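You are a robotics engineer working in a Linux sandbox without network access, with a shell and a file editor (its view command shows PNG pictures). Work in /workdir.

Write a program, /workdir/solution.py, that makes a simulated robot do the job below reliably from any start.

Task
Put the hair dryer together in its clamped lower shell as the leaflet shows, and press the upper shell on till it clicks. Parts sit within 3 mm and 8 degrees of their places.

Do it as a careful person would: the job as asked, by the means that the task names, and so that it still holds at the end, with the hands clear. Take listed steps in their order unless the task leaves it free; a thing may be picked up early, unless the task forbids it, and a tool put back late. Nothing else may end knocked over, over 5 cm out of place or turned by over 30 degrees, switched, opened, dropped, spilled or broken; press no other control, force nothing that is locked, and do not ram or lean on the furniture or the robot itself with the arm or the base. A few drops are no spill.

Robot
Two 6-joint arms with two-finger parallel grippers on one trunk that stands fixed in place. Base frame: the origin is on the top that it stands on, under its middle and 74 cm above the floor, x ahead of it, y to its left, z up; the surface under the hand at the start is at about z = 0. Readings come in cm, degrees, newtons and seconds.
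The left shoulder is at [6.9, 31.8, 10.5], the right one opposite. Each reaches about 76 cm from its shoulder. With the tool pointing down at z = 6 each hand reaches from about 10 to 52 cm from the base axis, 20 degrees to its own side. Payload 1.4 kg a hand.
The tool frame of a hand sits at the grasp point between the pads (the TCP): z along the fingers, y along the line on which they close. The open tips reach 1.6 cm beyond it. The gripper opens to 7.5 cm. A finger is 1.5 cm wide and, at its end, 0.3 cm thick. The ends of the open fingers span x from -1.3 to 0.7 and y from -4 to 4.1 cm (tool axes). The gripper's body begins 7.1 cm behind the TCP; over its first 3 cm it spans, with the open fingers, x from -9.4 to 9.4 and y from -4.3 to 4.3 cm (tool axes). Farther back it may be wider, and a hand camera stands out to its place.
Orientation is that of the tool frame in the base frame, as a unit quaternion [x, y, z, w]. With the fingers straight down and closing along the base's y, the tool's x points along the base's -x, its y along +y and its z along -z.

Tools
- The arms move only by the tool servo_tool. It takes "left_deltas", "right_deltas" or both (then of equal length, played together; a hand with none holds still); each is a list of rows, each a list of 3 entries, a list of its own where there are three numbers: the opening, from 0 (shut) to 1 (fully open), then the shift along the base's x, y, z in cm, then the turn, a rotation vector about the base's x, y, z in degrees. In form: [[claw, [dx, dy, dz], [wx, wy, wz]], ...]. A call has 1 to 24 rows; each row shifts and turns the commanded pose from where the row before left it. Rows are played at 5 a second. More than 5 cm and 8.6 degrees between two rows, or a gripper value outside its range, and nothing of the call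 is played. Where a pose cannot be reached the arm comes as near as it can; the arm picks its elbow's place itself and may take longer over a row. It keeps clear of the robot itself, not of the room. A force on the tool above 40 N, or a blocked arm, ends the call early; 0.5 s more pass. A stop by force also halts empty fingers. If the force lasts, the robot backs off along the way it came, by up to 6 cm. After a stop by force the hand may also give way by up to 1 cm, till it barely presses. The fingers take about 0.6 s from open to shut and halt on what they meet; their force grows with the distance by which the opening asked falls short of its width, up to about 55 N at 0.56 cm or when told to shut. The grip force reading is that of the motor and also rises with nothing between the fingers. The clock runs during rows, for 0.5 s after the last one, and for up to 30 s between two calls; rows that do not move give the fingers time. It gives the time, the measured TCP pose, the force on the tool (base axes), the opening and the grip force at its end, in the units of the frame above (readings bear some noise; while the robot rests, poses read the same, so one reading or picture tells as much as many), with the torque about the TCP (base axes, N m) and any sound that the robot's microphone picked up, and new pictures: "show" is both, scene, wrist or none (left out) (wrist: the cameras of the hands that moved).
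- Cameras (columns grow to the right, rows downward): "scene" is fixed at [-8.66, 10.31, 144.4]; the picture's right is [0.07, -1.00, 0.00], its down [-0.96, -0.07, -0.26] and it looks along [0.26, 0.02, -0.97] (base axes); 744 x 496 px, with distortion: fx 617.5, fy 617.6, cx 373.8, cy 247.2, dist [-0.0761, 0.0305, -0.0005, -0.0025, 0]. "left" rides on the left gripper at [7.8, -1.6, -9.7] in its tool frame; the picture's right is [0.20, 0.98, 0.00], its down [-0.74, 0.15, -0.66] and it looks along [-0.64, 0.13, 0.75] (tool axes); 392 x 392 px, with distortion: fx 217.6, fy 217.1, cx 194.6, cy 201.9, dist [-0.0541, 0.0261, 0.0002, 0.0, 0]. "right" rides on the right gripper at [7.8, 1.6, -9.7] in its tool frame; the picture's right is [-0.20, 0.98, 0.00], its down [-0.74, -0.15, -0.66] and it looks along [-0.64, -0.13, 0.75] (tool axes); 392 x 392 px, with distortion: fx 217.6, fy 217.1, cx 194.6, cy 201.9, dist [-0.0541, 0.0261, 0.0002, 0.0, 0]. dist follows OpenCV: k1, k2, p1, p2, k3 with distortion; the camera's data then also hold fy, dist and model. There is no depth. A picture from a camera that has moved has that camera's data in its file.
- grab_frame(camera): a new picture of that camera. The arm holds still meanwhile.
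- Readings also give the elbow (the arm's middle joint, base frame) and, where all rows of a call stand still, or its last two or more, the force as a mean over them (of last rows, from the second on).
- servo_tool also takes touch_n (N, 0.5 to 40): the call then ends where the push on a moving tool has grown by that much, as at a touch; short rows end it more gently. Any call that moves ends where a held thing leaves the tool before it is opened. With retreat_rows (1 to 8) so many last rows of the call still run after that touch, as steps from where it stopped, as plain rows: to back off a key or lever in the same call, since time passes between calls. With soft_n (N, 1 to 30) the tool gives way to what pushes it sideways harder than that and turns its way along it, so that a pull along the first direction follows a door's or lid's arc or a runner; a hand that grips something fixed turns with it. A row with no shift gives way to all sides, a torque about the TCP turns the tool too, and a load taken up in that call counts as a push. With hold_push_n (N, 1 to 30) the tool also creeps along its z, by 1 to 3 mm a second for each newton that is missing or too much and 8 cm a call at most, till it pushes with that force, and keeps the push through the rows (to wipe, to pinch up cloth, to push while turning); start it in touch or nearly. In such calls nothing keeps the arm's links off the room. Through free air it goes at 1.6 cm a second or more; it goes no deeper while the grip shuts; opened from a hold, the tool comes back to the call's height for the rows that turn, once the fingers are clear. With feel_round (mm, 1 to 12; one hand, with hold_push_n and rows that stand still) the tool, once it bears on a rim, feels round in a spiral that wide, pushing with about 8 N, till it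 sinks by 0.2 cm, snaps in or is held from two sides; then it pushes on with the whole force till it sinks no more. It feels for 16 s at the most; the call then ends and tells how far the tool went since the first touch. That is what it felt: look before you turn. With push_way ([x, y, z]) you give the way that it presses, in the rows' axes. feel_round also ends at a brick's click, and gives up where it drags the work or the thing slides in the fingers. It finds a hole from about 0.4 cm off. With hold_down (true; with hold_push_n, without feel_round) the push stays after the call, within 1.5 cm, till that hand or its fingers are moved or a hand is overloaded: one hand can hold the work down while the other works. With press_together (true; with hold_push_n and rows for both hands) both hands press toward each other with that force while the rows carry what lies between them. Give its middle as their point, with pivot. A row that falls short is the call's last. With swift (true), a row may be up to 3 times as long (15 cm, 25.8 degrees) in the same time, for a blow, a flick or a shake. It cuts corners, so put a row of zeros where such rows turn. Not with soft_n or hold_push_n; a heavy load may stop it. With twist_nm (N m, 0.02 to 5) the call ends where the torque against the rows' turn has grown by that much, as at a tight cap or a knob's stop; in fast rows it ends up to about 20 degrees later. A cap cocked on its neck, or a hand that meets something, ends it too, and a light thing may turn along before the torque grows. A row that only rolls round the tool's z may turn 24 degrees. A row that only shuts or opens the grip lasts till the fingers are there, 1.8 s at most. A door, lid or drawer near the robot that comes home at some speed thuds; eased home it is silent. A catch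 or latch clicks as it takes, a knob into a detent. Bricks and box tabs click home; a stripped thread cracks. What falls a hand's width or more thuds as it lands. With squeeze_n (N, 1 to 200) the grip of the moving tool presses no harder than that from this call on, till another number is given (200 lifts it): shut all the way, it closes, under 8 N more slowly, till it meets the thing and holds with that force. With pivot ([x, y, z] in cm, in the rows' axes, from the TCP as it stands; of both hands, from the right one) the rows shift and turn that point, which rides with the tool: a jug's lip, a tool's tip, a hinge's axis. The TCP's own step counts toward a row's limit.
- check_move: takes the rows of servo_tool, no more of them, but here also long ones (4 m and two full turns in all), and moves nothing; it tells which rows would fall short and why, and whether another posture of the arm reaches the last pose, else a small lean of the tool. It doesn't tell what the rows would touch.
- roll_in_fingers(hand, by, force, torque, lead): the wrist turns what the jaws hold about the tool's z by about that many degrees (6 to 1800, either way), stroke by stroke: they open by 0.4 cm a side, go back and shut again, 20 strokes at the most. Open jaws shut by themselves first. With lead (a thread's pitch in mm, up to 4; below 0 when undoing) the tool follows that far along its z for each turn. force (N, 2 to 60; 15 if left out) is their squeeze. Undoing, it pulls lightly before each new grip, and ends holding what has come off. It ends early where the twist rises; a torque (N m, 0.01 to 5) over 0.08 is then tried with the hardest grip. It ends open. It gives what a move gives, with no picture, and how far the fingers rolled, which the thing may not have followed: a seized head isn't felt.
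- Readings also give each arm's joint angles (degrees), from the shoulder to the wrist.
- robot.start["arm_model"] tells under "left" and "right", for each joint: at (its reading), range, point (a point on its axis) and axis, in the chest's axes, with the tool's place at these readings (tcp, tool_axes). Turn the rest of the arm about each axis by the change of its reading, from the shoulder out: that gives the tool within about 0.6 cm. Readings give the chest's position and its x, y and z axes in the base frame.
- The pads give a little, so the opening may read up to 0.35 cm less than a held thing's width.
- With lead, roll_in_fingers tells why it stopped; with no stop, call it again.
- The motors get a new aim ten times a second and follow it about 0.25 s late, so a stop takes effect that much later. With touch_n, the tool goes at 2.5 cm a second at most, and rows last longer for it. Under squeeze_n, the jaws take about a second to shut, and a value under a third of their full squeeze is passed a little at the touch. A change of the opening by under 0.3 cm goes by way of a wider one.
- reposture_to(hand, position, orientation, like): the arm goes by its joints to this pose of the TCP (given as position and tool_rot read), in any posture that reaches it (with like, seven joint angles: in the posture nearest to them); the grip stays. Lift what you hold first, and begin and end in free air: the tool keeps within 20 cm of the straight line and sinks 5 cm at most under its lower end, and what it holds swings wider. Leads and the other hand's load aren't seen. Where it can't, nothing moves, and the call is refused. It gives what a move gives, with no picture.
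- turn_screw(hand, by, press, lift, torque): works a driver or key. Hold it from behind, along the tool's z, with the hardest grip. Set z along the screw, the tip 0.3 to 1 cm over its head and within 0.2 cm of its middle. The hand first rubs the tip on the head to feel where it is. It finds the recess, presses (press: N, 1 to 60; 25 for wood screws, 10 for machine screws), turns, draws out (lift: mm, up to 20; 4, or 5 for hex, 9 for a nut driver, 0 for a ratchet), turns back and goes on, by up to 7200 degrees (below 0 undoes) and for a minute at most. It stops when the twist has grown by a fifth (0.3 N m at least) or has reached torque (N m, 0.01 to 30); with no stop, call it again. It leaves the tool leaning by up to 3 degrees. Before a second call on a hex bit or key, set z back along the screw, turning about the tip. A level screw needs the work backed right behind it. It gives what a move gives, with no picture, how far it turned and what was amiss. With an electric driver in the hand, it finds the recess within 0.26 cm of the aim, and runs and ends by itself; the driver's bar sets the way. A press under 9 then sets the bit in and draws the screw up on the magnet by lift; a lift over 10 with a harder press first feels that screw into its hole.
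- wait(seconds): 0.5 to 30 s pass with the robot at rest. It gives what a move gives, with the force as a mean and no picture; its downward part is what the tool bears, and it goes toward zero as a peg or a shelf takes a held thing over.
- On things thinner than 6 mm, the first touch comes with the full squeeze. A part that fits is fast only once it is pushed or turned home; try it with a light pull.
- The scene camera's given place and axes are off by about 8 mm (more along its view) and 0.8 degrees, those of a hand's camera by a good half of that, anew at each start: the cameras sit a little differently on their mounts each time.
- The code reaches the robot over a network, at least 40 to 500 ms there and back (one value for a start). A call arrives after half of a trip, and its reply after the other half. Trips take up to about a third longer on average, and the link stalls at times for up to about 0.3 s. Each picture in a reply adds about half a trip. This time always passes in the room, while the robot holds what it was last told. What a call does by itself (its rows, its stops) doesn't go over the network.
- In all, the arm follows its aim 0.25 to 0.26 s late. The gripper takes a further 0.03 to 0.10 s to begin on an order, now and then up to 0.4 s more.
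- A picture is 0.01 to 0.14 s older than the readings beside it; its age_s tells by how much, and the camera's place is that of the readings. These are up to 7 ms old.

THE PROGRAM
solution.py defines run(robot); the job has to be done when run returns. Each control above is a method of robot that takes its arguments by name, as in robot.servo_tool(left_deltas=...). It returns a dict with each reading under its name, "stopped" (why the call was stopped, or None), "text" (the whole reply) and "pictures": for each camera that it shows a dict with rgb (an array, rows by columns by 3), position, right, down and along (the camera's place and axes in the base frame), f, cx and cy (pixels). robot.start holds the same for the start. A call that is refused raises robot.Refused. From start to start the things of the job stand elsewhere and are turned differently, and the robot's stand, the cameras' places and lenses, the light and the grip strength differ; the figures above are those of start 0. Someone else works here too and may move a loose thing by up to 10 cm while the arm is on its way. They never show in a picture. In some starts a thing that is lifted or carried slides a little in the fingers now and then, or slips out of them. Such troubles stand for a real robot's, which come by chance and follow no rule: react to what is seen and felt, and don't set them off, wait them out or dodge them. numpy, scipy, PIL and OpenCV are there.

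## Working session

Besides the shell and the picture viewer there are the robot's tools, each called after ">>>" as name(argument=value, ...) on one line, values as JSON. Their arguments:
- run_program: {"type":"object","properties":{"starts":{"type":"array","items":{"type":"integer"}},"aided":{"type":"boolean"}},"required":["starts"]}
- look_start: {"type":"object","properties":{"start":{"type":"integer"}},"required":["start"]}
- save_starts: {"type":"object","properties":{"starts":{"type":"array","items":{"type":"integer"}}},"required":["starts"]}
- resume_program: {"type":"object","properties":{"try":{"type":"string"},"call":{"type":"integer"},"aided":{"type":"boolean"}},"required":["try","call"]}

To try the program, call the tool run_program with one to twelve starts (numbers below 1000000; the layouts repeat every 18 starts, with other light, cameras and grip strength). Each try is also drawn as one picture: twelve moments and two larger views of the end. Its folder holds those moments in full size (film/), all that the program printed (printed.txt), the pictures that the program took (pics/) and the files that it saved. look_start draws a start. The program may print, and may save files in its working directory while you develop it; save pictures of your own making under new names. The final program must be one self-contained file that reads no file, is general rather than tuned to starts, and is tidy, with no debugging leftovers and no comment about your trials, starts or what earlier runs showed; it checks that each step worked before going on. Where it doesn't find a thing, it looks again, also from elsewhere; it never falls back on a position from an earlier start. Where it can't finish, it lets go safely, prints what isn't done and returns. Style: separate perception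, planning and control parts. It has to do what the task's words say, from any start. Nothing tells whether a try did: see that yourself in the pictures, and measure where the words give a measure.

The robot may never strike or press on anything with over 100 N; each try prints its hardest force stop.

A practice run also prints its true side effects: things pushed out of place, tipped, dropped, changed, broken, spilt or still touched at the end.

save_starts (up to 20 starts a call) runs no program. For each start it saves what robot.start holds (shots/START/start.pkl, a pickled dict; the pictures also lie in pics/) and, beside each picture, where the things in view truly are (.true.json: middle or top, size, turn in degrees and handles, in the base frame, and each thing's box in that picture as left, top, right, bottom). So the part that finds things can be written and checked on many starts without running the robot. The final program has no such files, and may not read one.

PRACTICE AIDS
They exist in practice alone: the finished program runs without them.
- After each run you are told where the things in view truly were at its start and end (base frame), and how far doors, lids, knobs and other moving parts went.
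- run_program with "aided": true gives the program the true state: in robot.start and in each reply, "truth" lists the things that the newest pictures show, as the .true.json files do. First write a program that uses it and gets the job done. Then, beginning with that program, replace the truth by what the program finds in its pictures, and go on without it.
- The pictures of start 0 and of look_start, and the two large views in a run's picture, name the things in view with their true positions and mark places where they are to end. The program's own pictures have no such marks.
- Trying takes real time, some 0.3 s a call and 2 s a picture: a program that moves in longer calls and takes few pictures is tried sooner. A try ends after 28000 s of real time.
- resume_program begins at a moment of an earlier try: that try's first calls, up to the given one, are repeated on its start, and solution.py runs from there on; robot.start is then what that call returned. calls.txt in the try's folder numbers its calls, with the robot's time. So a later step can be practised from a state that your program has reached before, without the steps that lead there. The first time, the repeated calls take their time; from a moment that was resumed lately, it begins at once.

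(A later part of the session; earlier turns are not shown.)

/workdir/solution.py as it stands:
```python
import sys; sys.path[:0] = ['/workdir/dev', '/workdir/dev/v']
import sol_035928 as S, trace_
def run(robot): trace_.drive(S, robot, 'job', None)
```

```bash
cd /workdir && wc -l src/* && cat build.sh && cat src/10_geometry.py src/20_shapes.py
```

```text
   203 src/10_geometry.py
   326 src/20_shapes.py
   423 src/30_vision.py
   389 src/40_world.py
   317 src/50_planning.py
   132 src/60_arm.py
   374 src/70_job.py
  2164 total
#!/bin/bash
# ./build.sh [driver]: concatenates src into dev/sol.py; solution.py is the plain program, or a dev wrapper around it
cd /workdir && cat src/*.py > dev/sol.py
if [ -z "$1" ]; then cp dev/sol.py solution.py; else
 n=sol_$(date +%H%M%S); mkdir -p dev/v; cp dev/sol.py dev/v/$n.py
 printf "import sys; sys.path[:0] = ['/workdir/dev', '/workdir/dev/v']\nimport $n as S, trace_\ndef run(robot): trace_.drive(S, robot, '$1', ${2:-None})\n" > solution.py
fi
"""Assemble a hair dryer in its clamped lower shell with two light arms.

Perception  finds the workplace and the parts by fitting shape models to the pictures. One Kalman filter holds
            their poses together with the errors of the arms and cameras.
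Planning    chooses views, grips (by way of the table where one grip will not do) and clear paths.
Control     moves the arms, checks each grip and each fit, and tries again where one fails.

Lengths are in cm, angles in degrees, poses are 4 x 4 matrices. The dryer's frame has its origin on the table under
the crossing of barrel and handle, y toward the nozzle and x away from the handle. A fitted part has the same axes.
"""
from contextlib import contextmanager, suppress
from dataclasses import dataclass, field
from functools import cached_property, partial
from itertools import product

import cv2
import numpy as np
from scipy.ndimage import distance_transform_edt
from scipy.spatial import ConvexHull
from scipy.spatial.transform import Rotation

# ======================================================================================================================
# Geometry
# ======================================================================================================================

DEG = np.pi / 180


def turn(axis, degrees):
    angle = np.radians(degrees)
    T = np.tile(np.eye(4), np.shape(angle) + (1, 1))
    i, j = (axis + 1) % 3, (axis + 2) % 3
    T[..., i, i] = T[..., j, j] = np.cos(angle)
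    T[..., j, i], T[..., i, j] = np.sin(angle), -np.sin(angle)
    return T


rx, ry, rz = (partial(turn, axis) for axis in range(3))


def shift(x=0., y=0., z=0.):
    xyz = np.stack(np.broadcast_arrays(x, y, z), -1)
    T = np.tile(np.eye(4), xyz.shape[:-1] + (1, 1))
    T[..., :3, 3] = xyz
    return T


def pose(rotation, position):
    T = shift(*np.moveaxis(np.asarray(position, float), -1, 0))
    T[..., :3, :3] = rotation.as_matrix()
    return T


inv = np.linalg.inv


def apply(T, points):
    offset = T[..., None, :3, 3] if T.ndim > 2 else T[:3, 3]
    return np.asarray(points, float) @ T[..., :3, :3].swapaxes(-1, -2) + offset


def length(v):
    return np.sqrt(np.square(v).sum(-1))


def unit(v):
    return v / (length(v)[..., None] + 1e-12)


def twist(x):
    """Pose from a shift and a rotation vector in radians."""
    return pose(Rotation.from_rotvec(x[..., 3:]), x[..., :3])


def untwist(T):
    return np.concatenate([T[..., :3, 3], Rotation.from_matrix(T[..., :3, :3]).as_rotvec()], -1)


def adjoint(T):
    """Takes a small twist in T's own frame to the same motion in its parent's."""
    R = T[:3, :3]
    return np.block([[R, np.cross(T[:3, 3], R.T).T], [0 * R, R]])


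def difference(A, B):
    """Shift and turn (degrees) along the base's axes that take A to B."""
    rotation = Rotation.from_matrix(B[..., :3, :3] @ A[..., :3, :3].swapaxes(-1, -2))
    return np.concatenate([B[..., :3, 3] - A[..., :3, 3], rotation.as_rotvec(degrees=True)], -1)


def stepped(T, step):
    """The pose that differs from T by that shift and turn."""
    step = np.asarray(step, float)
    rotation = Rotation.from_rotvec(step[..., 3:], degrees=True) * Rotation.from_matrix(T[:3, :3])
    return pose(rotation, T[:3, 3] + step[..., :3])


def tilt_of(T):
    return np.degrees(np.arccos(np.clip(T[..., 2, 2], -1, 1)))


def upright(T, z):
    """The level pose at height z that is nearest to T."""
    return shift(T[0, 3], T[1, 3], z) @ rz(np.degrees(np.arctan2(T[1, 0] - T[0, 1], T[0, 0] + T[1, 1])))


def grid(*axes):
    return np.stack(np.meshgrid(*axes, indexing='ij'), -1).reshape(-1, len(axes)).astype(float)


# ======================================================================================================================
# The robot
# ======================================================================================================================

HANDS = ('left', 'right')
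BASE = {'left': np.array([6., 30., 10.5]), 'right': np.array([6., -30., 10.5])}
AXES = (2, 1, 1, 1, 0, 2)
LINKS = np.array([[2, 0, 0], [0, 0, 26.4], [24.5, 0, 6], [0, 0, -7.4], [0, 0, 0], [-4.4, 0, -16.63]])
LINK_MASSES = (0, 1.5, 1., .4, .4, .8)
JOINT_LOW = np.array([-148., -88., -66., -178., -88., -118.])
JOINT_HIGH = np.array([148., 118., 85., -2., 88., 118.])
DOWN = np.diag([-1., 1., -1., 1.])
FULL_OPENING = 7.5
TIP = 1.6

# Sections of a finger: z, back edge, front edge, inner face, outer face (the last two from the jaw's plane).
FINGER = np.array([[TIP, -.67, .6, 0, .256], [-1.14, -3.02, .635, .07, .716], [-3.42, -5.14, .665, .24, 1.635],
                   [-5.04, -7.19, .685, .345, 2.274], [-6.18, -9.5, .7, .42, 2.4]])

# Balls (x, y, z, radius) that cover the links, each in its link's frame, and the hand without its fingers.
LINK_BALLS = [np.array(balls, float) for balls in (
    [[0, 0, -6.5, 4.5], [1, 0, -1, 5]],
    [[0, 0, 6, 3.7], [0, 0, 11, 3.5], [0, 0, 16, 3.5], [0, 0, 21, 3.8], [0, 0, 26.4, 4.8]],
    [[3, 0, 5, 4.5], [9, 0, 6, 3.3], [14, 0, 6, 3.3], [19, 0, 6, 3.3], [24.5, 0, 6, 4]],
    [[0, 0, -6, 3.8], [5, 0, -7.4, 4.2]])]
PALM_BALLS = np.array([[-4.4, 0, -14, 3.4], [-4.4, 0, -10.8, 3.6], [2, 0, -12.5, 1.5], [5, 0, -11.8, 1.5]]
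                      + [[x, y, -7.9, 1.2] for x in (-8.5, -4.4, -.2) for y in (-3.5, 0, 3.5)])
CAMERA_BALL = {'left': [8.8, -1.8, -10.8, 2.4], 'right': [8.8, 1.8, -10.8, 2.4]}
ARM_BALL_COUNT = sum(map(len, LINK_BALLS))


def link_frames(hand, q):
    """Frames of the six links and of the tool for joint angles q."""
    T, frames = shift(*BASE[hand]), []
    for k, (axis, link) in enumerate(zip(AXES, LINKS)):
        frames.append(T @ turn(axis, q[..., k]))
        T = frames[-1] @ shift(*link)
    return frames + [T @ DOWN]


def tool_pose(hand, q):
    return link_frames(hand, q)[-1]


def joint_angles(hand, T):
    """Inverse kinematics; not a number where T is out of reach."""
    R = (T @ DOWN)[..., :3, :3]
    wrist = T[..., :3, 3] - R @ LINKS[5] - BASE[hand]
    swing = np.arctan2(wrist[..., 1], wrist[..., 0])
    M = rz(-swing / DEG)[..., :3, :3] @ R
    pitch = np.arctan2(M[..., 0, 2], M[..., 2, 2])
    out = length(wrist[..., :2]) - LINKS[3, 2] * np.sin(pitch) - LINKS[0, 0]
    up = wrist[..., 2] - LINKS[3, 2] * np.cos(pitch)
    upper, lower = length(LINKS[1]), length(LINKS[2])
    cosine = (out ** 2 + up ** 2 - upper ** 2 - lower ** 2) / (2 * upper * lower)
    bend = np.arccos(np.where(abs(cosine) <= 1, cosine, np.nan))
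    shoulder = np.arctan2(out, up) - np.arctan2(lower * np.sin(bend), upper + lower * cosine)
    elbow = bend - np.arctan2(LINKS[2, 0], LINKS[2, 2])
    side, roll = -np.arcsin(np.clip(M[..., 1, 2], -1, 1)), np.arctan2(M[..., 1, 0], M[..., 1, 1])
    return np.stack([swing, shoulder, elbow, pitch - shoulder - elbow, side, roll], -1) / DEG


def joint_room(q):
    """Degrees that are left to the nearest joint limit."""
    return np.nan_to_num(np.minimum(q - JOINT_LOW, JOINT_HIGH - q).min(-1), nan=-99.)


def gravity_torques(hand, q):
    frames = link_frames(hand, q)
    middles = np.array([apply(T, link / 2) for T, link in zip(frames, LINKS)])
    return np.array([np.cross(LINK_MASSES[k:] @ (middles[k:] - frames[k][:3, 3]), [0, 0, -.0981]) @ frames[k][:3, axis]
                     for k, axis in enumerate(AXES)])


def finger_balls(opening):
    balls = []
    for z in (1.45, 1., .45, -.2, -1.1, -2.2, -3.5, -5., -6.2):
        back, front, inner, outer = (np.interp(-z, -FINGER[:, 0], column) for column in FINGER.T[1:])
        radius = (outer - inner) / 2
        for x in np.linspace(back + radius, front - radius, 3 if z > -3 else 4):
            balls += [[x, side * (opening / 2 + inner + radius), z, radius] for side in (-1, 1)]
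    return np.array(balls)


def robot_balls(hand, q, opening, load=()):
    """Centres and radii of the balls that cover an arm, its hand and a load given in the tool's frame."""
    frames = link_frames(hand, q)
    tool = np.vstack([PALM_BALLS, CAMERA_BALL[hand], finger_balls(opening), *load])
    sets = list(zip(frames, LINK_BALLS)) + [(frames[-1], tool)]
    return (np.concatenate([apply(T, balls[:, :3]) for T, balls in sets], -2),
            np.concatenate([balls[:, 3] for _, balls in sets]))


# ======================================================================================================================
# Shapes
# ======================================================================================================================

# Tones that a pixel can have: mean and spread of its log brightness, log red/green and log green/blue, all against
# the table's.
TONES = {
    'table': ((-.1, 0, 0), (.26, .016, .019)), 'shadow': ((-.6, .005, .02), (.25, .025, .04)),
    'cream': ((0, -.02, -.055), (.25, .015, .02)), 'pale': ((.05, -.03, -.105), (.25, .022, .025)),
    'grey': ((-.6, -.055, -.125), (.28, .035, .04)), 'dark': ((-1.35, -.06, -.155), (.4, .06, .08)),
    'blue': ((-.62, -.31, -.325), (.35, .07, .05)), 'tan': ((-.82, .085, .16), (.42, .04, .075)),
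    'teal': ((-.72, -.7, -.155), (.42, .21, .06)), 'red': ((-.95, .81, -.02), (.42, .23, .09)),
    'yellow': ((-.6, .145, .87), (.42, .06, .3)), 'amber': ((-.68, .49, .59), (.4, .09, .19)),
    'orange': ((-1., .68, .32), (.5, .16, .16))}

# Paints of the models: colour in full light and the tones that it shows.
PAINTS = {
    'table': ((188, 184, 156), ('table', 'shadow')), 'cream': ((205, 203, 182), ('cream', 'pale')),
    'felt': ((170, 172, 165), ('pale', 'grey', 'cream')),
    'paper': ((215, 215, 200), ('pale',)), 'print': ((95, 115, 125), ('blue', 'grey', 'dark', 'orange', 'amber', 'tan')),
    'metal': ((135, 135, 135), ('grey', 'pale', 'dark')), 'grey': ((85, 85, 85), ('dark', 'grey')),
    'dark': ((62, 62, 62), ('dark',)), 'black': ((42, 42, 42), ('dark', 'grey')), 'blue': ((75, 112, 140), ('blue',)),
    'tan': ((165, 145, 95), ('tan', 'dark')), 'wire': ((75, 72, 65), ('tan', 'dark', 'grey')),
    'hollow': ((95, 90, 78), ('tan', 'dark', 'grey', 'shadow', 'orange')),
    'teal': ((50, 135, 135), ('teal',)), 'red': ((165, 45, 40), ('red',)), 'yellow': ((200, 165, 40), ('yellow',)),
    'amber': ((205, 110, 35), ('amber',)), 'orange': ((180, 75, 35), ('orange', 'amber'))}
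PAINT = {name: k for k, name in enumerate(PAINTS)}
PAINT_RGB = np.array([rgb for rgb, _ in PAINTS.values()], float)
PAINT_TONES = np.array([[tone in tones for tone in TONES] for _, tones in PAINTS.values()], np.float32)


def loft(loops, paint, closed=False):
    """A solid (vertices, triangles, paint) through equally long loops of points."""
    loops = np.asarray(loops, float)
    count, size = loops.shape[:2]
    at = np.arange(count * size).reshape(count, size)
    a, b = (at, np.roll(at, -1, 0)) if closed else (at[:-1], at[1:])
    a1, b1 = np.roll(a, -1, 1), np.roll(b, -1, 1)
    faces = [np.stack([a, a1, b1], -1).reshape(-1, 3), np.stack([a, b1, b], -1).reshape(-1, 3)]
    if not closed:
        cap = np.array([face for k in range(size // 2 - 1)
                        for face in ([k, k + 1, size - 2 - k], [k, size - 2 - k, size - 1 - k])])
        faces += [at[0][cap[:, ::-1]], at[-1][cap]]
    vertices, faces = loops.reshape(-1, 3), np.concatenate(faces)
    return vertices, faces if np.linalg.det(vertices[faces]).sum() > 0 else faces[:, ::-1], PAINT[paint]


def rectangle(xs, ys, z):
    return [(xs[i], ys[j], z) for i, j in ((0, 0), (1, 0), (1, 1), (0, 1))]


def around(half, middle=0.):
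    return middle - half, middle + half


def box(xs, ys, zs, paint):
    return loft([rectangle(xs, ys, z) for z in zs], paint)


def frame(x, y, half_x, half_y, zs, wall, paint):
    """Four walls round a rectangle of those inner half widths."""
    return loft([rectangle(around(half_x + out, x), around(half_y + out, y), z)
                 for out, z in zip((0, 0, wall, wall), zs + zs[::-1])], paint, True)


def rod(profile, paint, sides=24):
    """Solid of revolution about y; the profile holds (y, radius)."""
    a = np.arange(sides) * 2 * np.pi / sides
    return loft([np.c_[r * np.cos(a), np.full(sides, y), r * np.sin(a)] for y, r in profile], paint)


def tube(profile, wall, paint, arc=(0, 360), sides=14):
    """Wall of revolution about y; the profile holds (y, outer radius)."""
    loop = np.array([(y, r - wall) for y, r in profile] + profile[::-1])
    full = arc == (0, 360)
    angles = np.radians(np.linspace(*arc, sides + (not full), endpoint=not full))
    return loft([np.c_[loop[:, 1] * np.cos(a), loop[:, 0], loop[:, 1] * np.sin(a)] for a in angles], paint, full)


def moved(T, *solids):
    return [(apply(T, vertices), faces, paint) for vertices, faces, paint in solids]


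class Mesh:
    """Triangles of some solids, with points spread along their edges. Edges of the vague solids are not used."""

    def __init__(self, solids, vague=(), spacing=.25):
        self.solids = list(solids) + list(vague)
        starts = np.cumsum([0] + [len(vertices) for vertices, _, _ in self.solids])
        self.vertices = np.concatenate([vertices for vertices, _, _ in self.solids])
        self.faces = np.concatenate([faces + k for (_, faces, _), k in zip(self.solids, starts)])
        self.paints = np.concatenate([np.full(len(faces), paint) for _, faces, paint in self.solids])
        a, b, c = self.vertices[self.faces].swapaxes(0, 1)
        self.normals = unit(np.cross(b - a, c - a))
        self.middle = (self.vertices.min(0) + self.vertices.max(0)) / 2
        self.radius = length(self.vertices - self.middle).max()

        halves = np.sort(np.stack([self.faces, np.roll(self.faces, -1, 1)], -1).reshape(-1, 2))
        order = np.lexsort(halves.T)
        ends, sides = halves[order[::2]], (order // 3).reshape(-1, 2)
        bend = (self.normals[sides[:, 0]] * self.normals[sides[:, 1]]).sum(1)
        start, run = self.vertices[ends[:, 0]], self.vertices[ends[:, 1]] - self.vertices[ends[:, 0]]
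        used = (bend < .9999) & (ends[:, 0] < starts[len(solids)]) & (length(run) > .3 * spacing)
        count = np.where(used, np.ceil(length(run) / spacing), 0).astype(int)
        edge = np.repeat(np.arange(len(ends)), count)
        share = (np.arange(len(edge)) - (np.cumsum(count) - count)[edge] + .5) / count[edge]
        self.points = start[edge] + run[edge] * share[:, None]
        self.runs = run[edge] / count[edge, None]
        self.sides, self.sharp = sides[edge], bend[edge] < .8


@dataclass
class Block:
    """A box, or a cylinder along y, that a hand has to keep out of."""
    T: np.ndarray
    half: np.ndarray
    round: bool = False

    def placed(self, T):
        return Block(T @ self.T, self.half, self.round)

    def distance(self, points):
        p = abs(apply(inv(self.T), points))
        beyond = (np.stack([np.hypot(p[..., 0], p[..., 2]), p[..., 1]], -1) - self.half[:2] if self.round
                  else p - self.half)
        return length(np.maximum(beyond, 0)) + np.minimum(beyond.max(-1), 0)


def block(xs, ys, zs, round=False):
    limits = np.array([xs, ys, zs], float)
    return Block(shift(*limits.mean(1)), abs(limits[:, 1] - limits[:, 0]) / 2, round)


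def drum(radius, ys, z=0.):
    return block(around(radius), ys, around(radius, z), True)


@dataclass
class Pinch:
    """A way to hold a part: across `axis` through `middle`, the fingertips stopping one of `standoffs` short of it."""
    axis: str
    width: float
    standoffs: tuple
    middle: tuple = (0., 0., 0.)
    cost: float = 0.


@dataclass(eq=False)
class Thing:
    name: str
    mesh: Mesh
    blocks: list
    rests: list = field(default_factory=lambda: [shift()])   # the ways it can lie on the table, the usual one first
    seat: np.ndarray = None      # its place in the dryer
    entry: float = 0.            # how far above its place it first meets the lower shell
    pinches: tuple = ()
    reversible: bool = False     # it also fits turned by 180 degrees about z
    round: bool = False          # it also fits rolled about y
    lookalike: bool = False      # it looks much the same when turned by 180 degrees about z, but does not fit so
    clarity: float = .82         # how well its mesh agrees with a good picture of it

    def middle(self, T):
        return apply(T, self.mesh.middle)

    def misfit(self, T):
        """Distance and angle between a pose in the dryer's frame and the part's place."""
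        off = inv(self.seat) @ T
        ways = (off, off @ rz(180))[:1 + self.reversible]
        cosine = max(way[1, 1] if self.round else (np.trace(way) - 2) / 2 for way in ways)
        return length(off[:3, 3]), np.degrees(np.arccos(np.clip(cosine, -1, 1)))


def gripper_mesh(hand, opening):
    side = 1 if hand == 'left' else -1
    fingers = [loft([rectangle((back, front), (s * (opening / 2 + inner), s * (opening / 2 + outer)), z)
                     for z, back, front, inner, outer in FINGER], 'grey') for s in (-1, 1)]
    carriage = np.array([opening / 2 - 3.5, opening / 2 + 2.4])
    return Mesh(fingers, [box((-9.4, .9), around(4.3), (-10, -7.1), 'dark'),
                          box((-1.5, .7), side * carriage, (-7.2, -6.1), 'dark'),
                          box((-9.4, -6.5), -side * carriage, (-7.2, -6.1), 'dark')])


AXIS_Z, BEDDED_Z, FLOOR_Z, PLATE_Z, TRAY_Z = 5.27, 5.18, 4.05, .6, .3
BARREL = [(-5.01, 4.01), (2.3, 4.01), (4.95, 3.05), (6.5, 2.98), (11.1, 2.98)]
NOZZLE = [(11.1, 2.98), (12.5, 2.98)]
HANDLE_END, HANDLE_HALF, HANDLE_WALL = -16.63, 1.8, .255
POCKETS = {'cool-air button': (-5.62, .755, 1.162), 'heat switch': (-7.93, .755, 1.162),
           'speed switch': (-10.24, .755, 1.162), 'capacitor': (-12.76, .61, .957)}
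CLAMPS = [limits for s in (-1, 1) for limits in (((-14.02, -12.09), (s * 1.89, s * 3.17), (PLATE_Z, 4.45)),
                                                 ((s * 2.85, s * 4.15), (8.29, 9.99), (PLATE_Z, 3.99)))]
NESTS = [(10.5, -3.5, 2.17, 2.78, 1.68), (11.45, 5.93, 3., 2.1, 2.2)]
DISCS = {'nozzle grille': (shift(-1, -5, 3), 2.6, 11.845, 'metal'), 'lint filter': (shift(0, 0, 4.1), 3.6, -3.115, 'felt'),
         'intake grille': (shift(0, 5, 4.1), 3.6, -4.32, 'grey')}


def lower_shell():
    plate = (-17.55, 5.45), (-6.4, 13.6), (0, PLATE_Z)
    lower, inner = (180, 360), HANDLE_HALF - HANDLE_WALL
    ribs = [tube([(y - .1, r), (y + .1, r)], .33, 'metal', lower)
            for r, ys in ((3.65, (-4.7, -3.94, -3.5, -2.73, -2.195, 2.19)), (2.64, (5.345, 11.125, 11.47, 12.22)))
            for y in ys]
    solids = [box(*plate, 'blue'), *moved(shift(z=AXIS_Z), tube(BARREL, .35, 'black', lower), *ribs),
              box((HANDLE_END, -3.8), around(inner), (3.75, FLOOR_Z), 'black'),
              box((HANDLE_END, HANDLE_END + HANDLE_WALL), around(.645), (FLOOR_Z, 4.65), 'black'),
              *(box(*clamp, 'orange') for clamp in CLAMPS)]
    for s in (-1, 1):
        solids += [box((HANDLE_END, -3.9), (s * inner, s * HANDLE_HALF), (3.75, AXIS_Z), 'black'),
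                   box((HANDLE_END, HANDLE_END + HANDLE_WALL), (s * .645, s * inner), (FLOOR_Z, AXIS_Z), 'black'),
                   box(around(.1, -15.62), (s * .7, s * inner), (FLOOR_Z, 5.19), 'metal')]
    solids += [frame(x, 0, a, b, (FLOOR_Z, 4.7), .2, 'metal') for x, a, b in POCKETS.values()]
    blocks = [block(*plate), block(around(4.01), (-5.01, 3.6), (1.3, AXIS_Z)), block(around(3.), (3.6, 12.45), (2.3, AXIS_Z)),
              block((HANDLE_END, -4), around(HANDLE_HALF), (3.75, AXIS_Z)), *(block(*clamp) for clamp in CLAMPS)]
    return Thing('lower shell', Mesh(solids, moved(shift(z=AXIS_Z), tube(NOZZLE, .35, 'metal', lower))), blocks)


def rack():
    """A plate with three holders for the discs and two nests."""
    boxes = [((-5.5, 16.5), (-7.98, 10.45), (0, TRAY_Z)), (around(2.47, -1), around(.59, -5), (TRAY_Z, 1.8)),
             *((around(3.27), around(.59, y), (TRAY_Z, 2.2)) for y in (0, 5))]
    nests = [frame(x, y, a, b, (TRAY_Z, top), .25, 'blue') for x, y, a, b, top in NESTS]
    blocks = [block(*limits) for limits in boxes]
    blocks += [block(around(a + .25, x), around(b + .25, y), (TRAY_Z, top)) for x, y, a, b, top in NESTS]
    return Thing('rack', Mesh([box(*limits, 'blue') for limits in boxes] + nests), blocks)


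def leaflet():
    """An A3 sheet that leans back from its lower edge, with the outlines of its ten pictures."""
    pictures = [[(1.5, 22.2), (6.6, 23.3), (8.5, 18), (3.2, 17)], [(9.8, 17.6), (17, 20.5), (17, 14.1), (10.8, 14.1)],
                [(17.5, 20), (22.8, 21.5), (24.6, 16.3), (19.2, 15.2)], [(27.4, 18.4), (33, 20.5), (33, 14.1), (28.5, 14.1)],
                [(33.5, 20), (38.8, 21.5), (40.6, 16.3), (35.2, 15.2)], [(1, 1), (16.9, 1), (15, 10.7), (1, 10.7)],
                [(17.5, 7), (23, 9.5), (24.8, 3.5), (19.3, 2.2)], [(25.4, 8.8), (31, 10.4), (32.6, 5), (27.2, 3.7)],
                [(33.5, 2.4), (40.7, 2.4), (40.7, 10.8), (33.5, 10.8)]]
    sheet = (0, .3), around(21), (0, 29.7)
    prints = [loft([[(x, 21 - u, v) for u, v in corners] for x in (-.03, .02)], 'print') for corners in pictures]
    blocks = [block((0, 2), around(21), (0, 29.7)).placed(ry(27)), block((3, 19.3), around(21), (0, 5)),
              block((8, 14), around(21), (0, 15))]
    return Thing('leaflet', Mesh(moved(ry(27), box(*sheet, 'paper'), *prints), spacing=.6), blocks, clarity=.62)


def box_rests(low, high):
    """Lying on each of a box's faces, upright first."""
    corners = grid(*zip(low, high))
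    return [shift(z=-apply(R, corners)[:, 2].min()) @ R for R in (rx(0), ry(90), ry(-90), rx(90), rx(-90), rx(180))]


def heater():
    fins = [solid for angle in (30, 90, 150) for solid in moved(ry(angle), box(around(2.6), around(2.7), around(.04), 'tan'))]
    turns = np.linspace(-3.5, 3.5, 85)
    angle = 2 * np.pi * turns - 1.57
    wire = [np.c_[(2.45 + out) * np.sin(angle), .689 * turns + along, (2.45 + out) * np.cos(angle)]
            for out, along in ((.12, 0), (0, .12), (-.12, 0), (0, -.12))]
    rests = [shift(z=2.6) @ ry(roll) for roll in (0, 30)] + [shift(z=2.7) @ rx(90)]
    return Thing('heater coil', Mesh(fins + [loft(np.stack(wire, 1), 'wire')]), [drum(2.6, around(2.7))], rests,
                 shift(0, 8.235, BEDDED_Z), 1.3, (Pinch('y', 5.4, (.7,)), Pinch('x', 5.2, (-.9,), cost=3)), round=True, clarity=.6)


def fan():
    mesh = Mesh([tube([(-2, 3.6), (2, 3.6)], .22, 'cream', sides=36), rod([(1.7, 1.35), (3.25, 1.35)], 'metal')],
                [rod([(-1.2, 3.1), (0, 3.1)], 'orange'), rod([(-1.85, 1.1), (1.7, 1.1)], 'orange'),
                 rod([(0, 3.2), (1.2, 3.2)], 'hollow'), tube([(-1.9, 3.37), (1.9, 3.37)], .03, 'hollow', sides=36)])
    return Thing('fan motor', mesh, [drum(3.6, around(2)), drum(1.35, (2, 3.4))],
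                 [shift(z=3.6), shift(z=2) @ rx(90)], shift(z=BEDDED_Z), 1.5, (Pinch('y', 4., (1.9,)),),
                 round=True, lookalike=True, clarity=.68)


def disc(name):
    _, radius, y, paint = DISCS[name]
    return Thing(name, Mesh([rod([(-.2, radius), (.2, radius)], paint, 36)]), [drum(radius, around(.2))],
                 [shift(z=.2) @ rx(90)], shift(0, y, BEDDED_Z), 1.5, (Pinch('y', .4, (radius - 1.,)),), round=True)


def switch(name, paint, round_knob=False):
    body, knob = (around(.7), around(1.1), around(.95)), (around(.35), around(.41), (.95, 2.15))
    cap = moved(rx(90), rod([(.95, .42), (2.15, .42)], paint, 16)) if round_knob else [box(*knob, paint)]
    return Thing(name, Mesh([box(*body, paint), *cap], spacing=.15), [block(*body), block(*knob)],
                 box_rests((-.7, -1.1, -.95), (.7, 1.1, 2.15))[:5], shift(POCKETS[name][0], 0, FLOOR_Z + .95), .65,
                 (Pinch('y', 2.2, (.35, -.3)), Pinch('x', 1.4, (-.3,), cost=.3)), reversible=True)


def capacitor():
    body = around(.55), around(.9), around(1.05)
    return Thing('capacitor', Mesh([box(*body, 'amber')], spacing=.15), [block(*body)],
                 box_rests(*np.transpose(body))[:5], shift(POCKETS['capacitor'][0], 0, FLOOR_Z + 1.05), .65,
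                 (Pinch('y', 1.8, (.3, -.3)), Pinch('x', 1.1, (-.3,), cost=.3)), reversible=True)


def sleeve():
    flange = around(.25), around(1.1), around(1.2)
    stubs = moved(rz(-90), rod([(-2.65, .43), (-1.1, .61), (2.05, .61)], 'grey', 16))
    return Thing('cord sleeve', Mesh([box(*flange, 'grey'), *stubs], spacing=.15),
                 [block(*flange), drum(.6, (-2.65, 2.05)).placed(rz(-90))],
                 [shift(z=1.2), shift(z=1.22) @ ry(17), shift(z=1.22) @ ry(-17)], shift(-16.02, 0, FLOOR_Z + 1.2), 1.2,
                 (Pinch('y', 2.2, (.2, -.4)),), lookalike=True)


def upper_shell():
    upper, xs, slot, top = (0, 180), (-16.7, -3.9), (-11., -4.88), 1.5
    inside = (xs[0] + .3, xs[1] - .3), around(HANDLE_HALF - .3)
    handle = loft([rectangle(xs, around(HANDLE_HALF), 0), rectangle(xs, around(HANDLE_HALF), top),
                   rectangle(slot, around(.6), top), rectangle(slot, around(.6), top - .3),
                   rectangle(*inside, top - .3), rectangle(*inside, 0)], 'black', True)
    mesh = Mesh([tube(BARREL, .35, 'black', upper), handle, tube(NOZZLE, .35, 'metal', upper)], spacing=.35)
    return Thing('upper shell', mesh, [drum(4., (-5.01, 3.6)), drum(3., (3.6, 12.45)), block(xs, around(HANDLE_HALF), (0, top))],
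                 [shift()], shift(z=AXIS_Z), 1.9,
                 (Pinch('y', 3.6, (0.,), (-7.5, 0, .35)), Pinch('y', 3.6, (0.,), (-11, 0, .35), .5),
                  Pinch('x', 5.96, (0.,), (0, 8, .35), 2)))


LOWER_SHELL, RACK, LEAFLET, UPPER_SHELL = lower_shell(), rack(), leaflet(), upper_shell()

# In the leaflet's order.
PARTS = [heater(), fan(), disc('nozzle grille'), disc('lint filter'), disc('intake grille'),
         switch('cool-air button', 'teal', round_knob=True), switch('heat switch', 'red'), switch('speed switch', 'yellow'),
         capacitor(), sleeve(), UPPER_SHELL]

PRESS_POINTS = [(0, 0, AXIS_Z + 4), (-13.5, 0, AXIS_Z + 1.5), (0, 8, AXIS_Z + 3), (0, 0, AXIS_Z + 4)]
DISC_PARTS = [part for part in PARTS if part.name in DISCS]
FULL_RACK = Thing('rack', Mesh(RACK.mesh.solids + [solid for part in DISC_PARTS
                                                   for solid in moved(DISCS[part.name][0], *part.mesh.solids)]), [])

# What belongs to the robot's stand: the post of its head and the plates under its arms.
POST_BALLS = np.array([[0, 0, 2, 5.5], [0, 0, 7, 4.5]] + [[-.36 * z, 0, 10 + z, 2.8] for z in range(0, 50, 3)])
STAND = [block(around(5.5), around(5.5), (0, 10)), block((-12, 3.5), around(3.5), (0, 90)),
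         *(block(around(4, base[0]), around(10.2, base[1]), (0, .6)) for base in BASE.values())]
```

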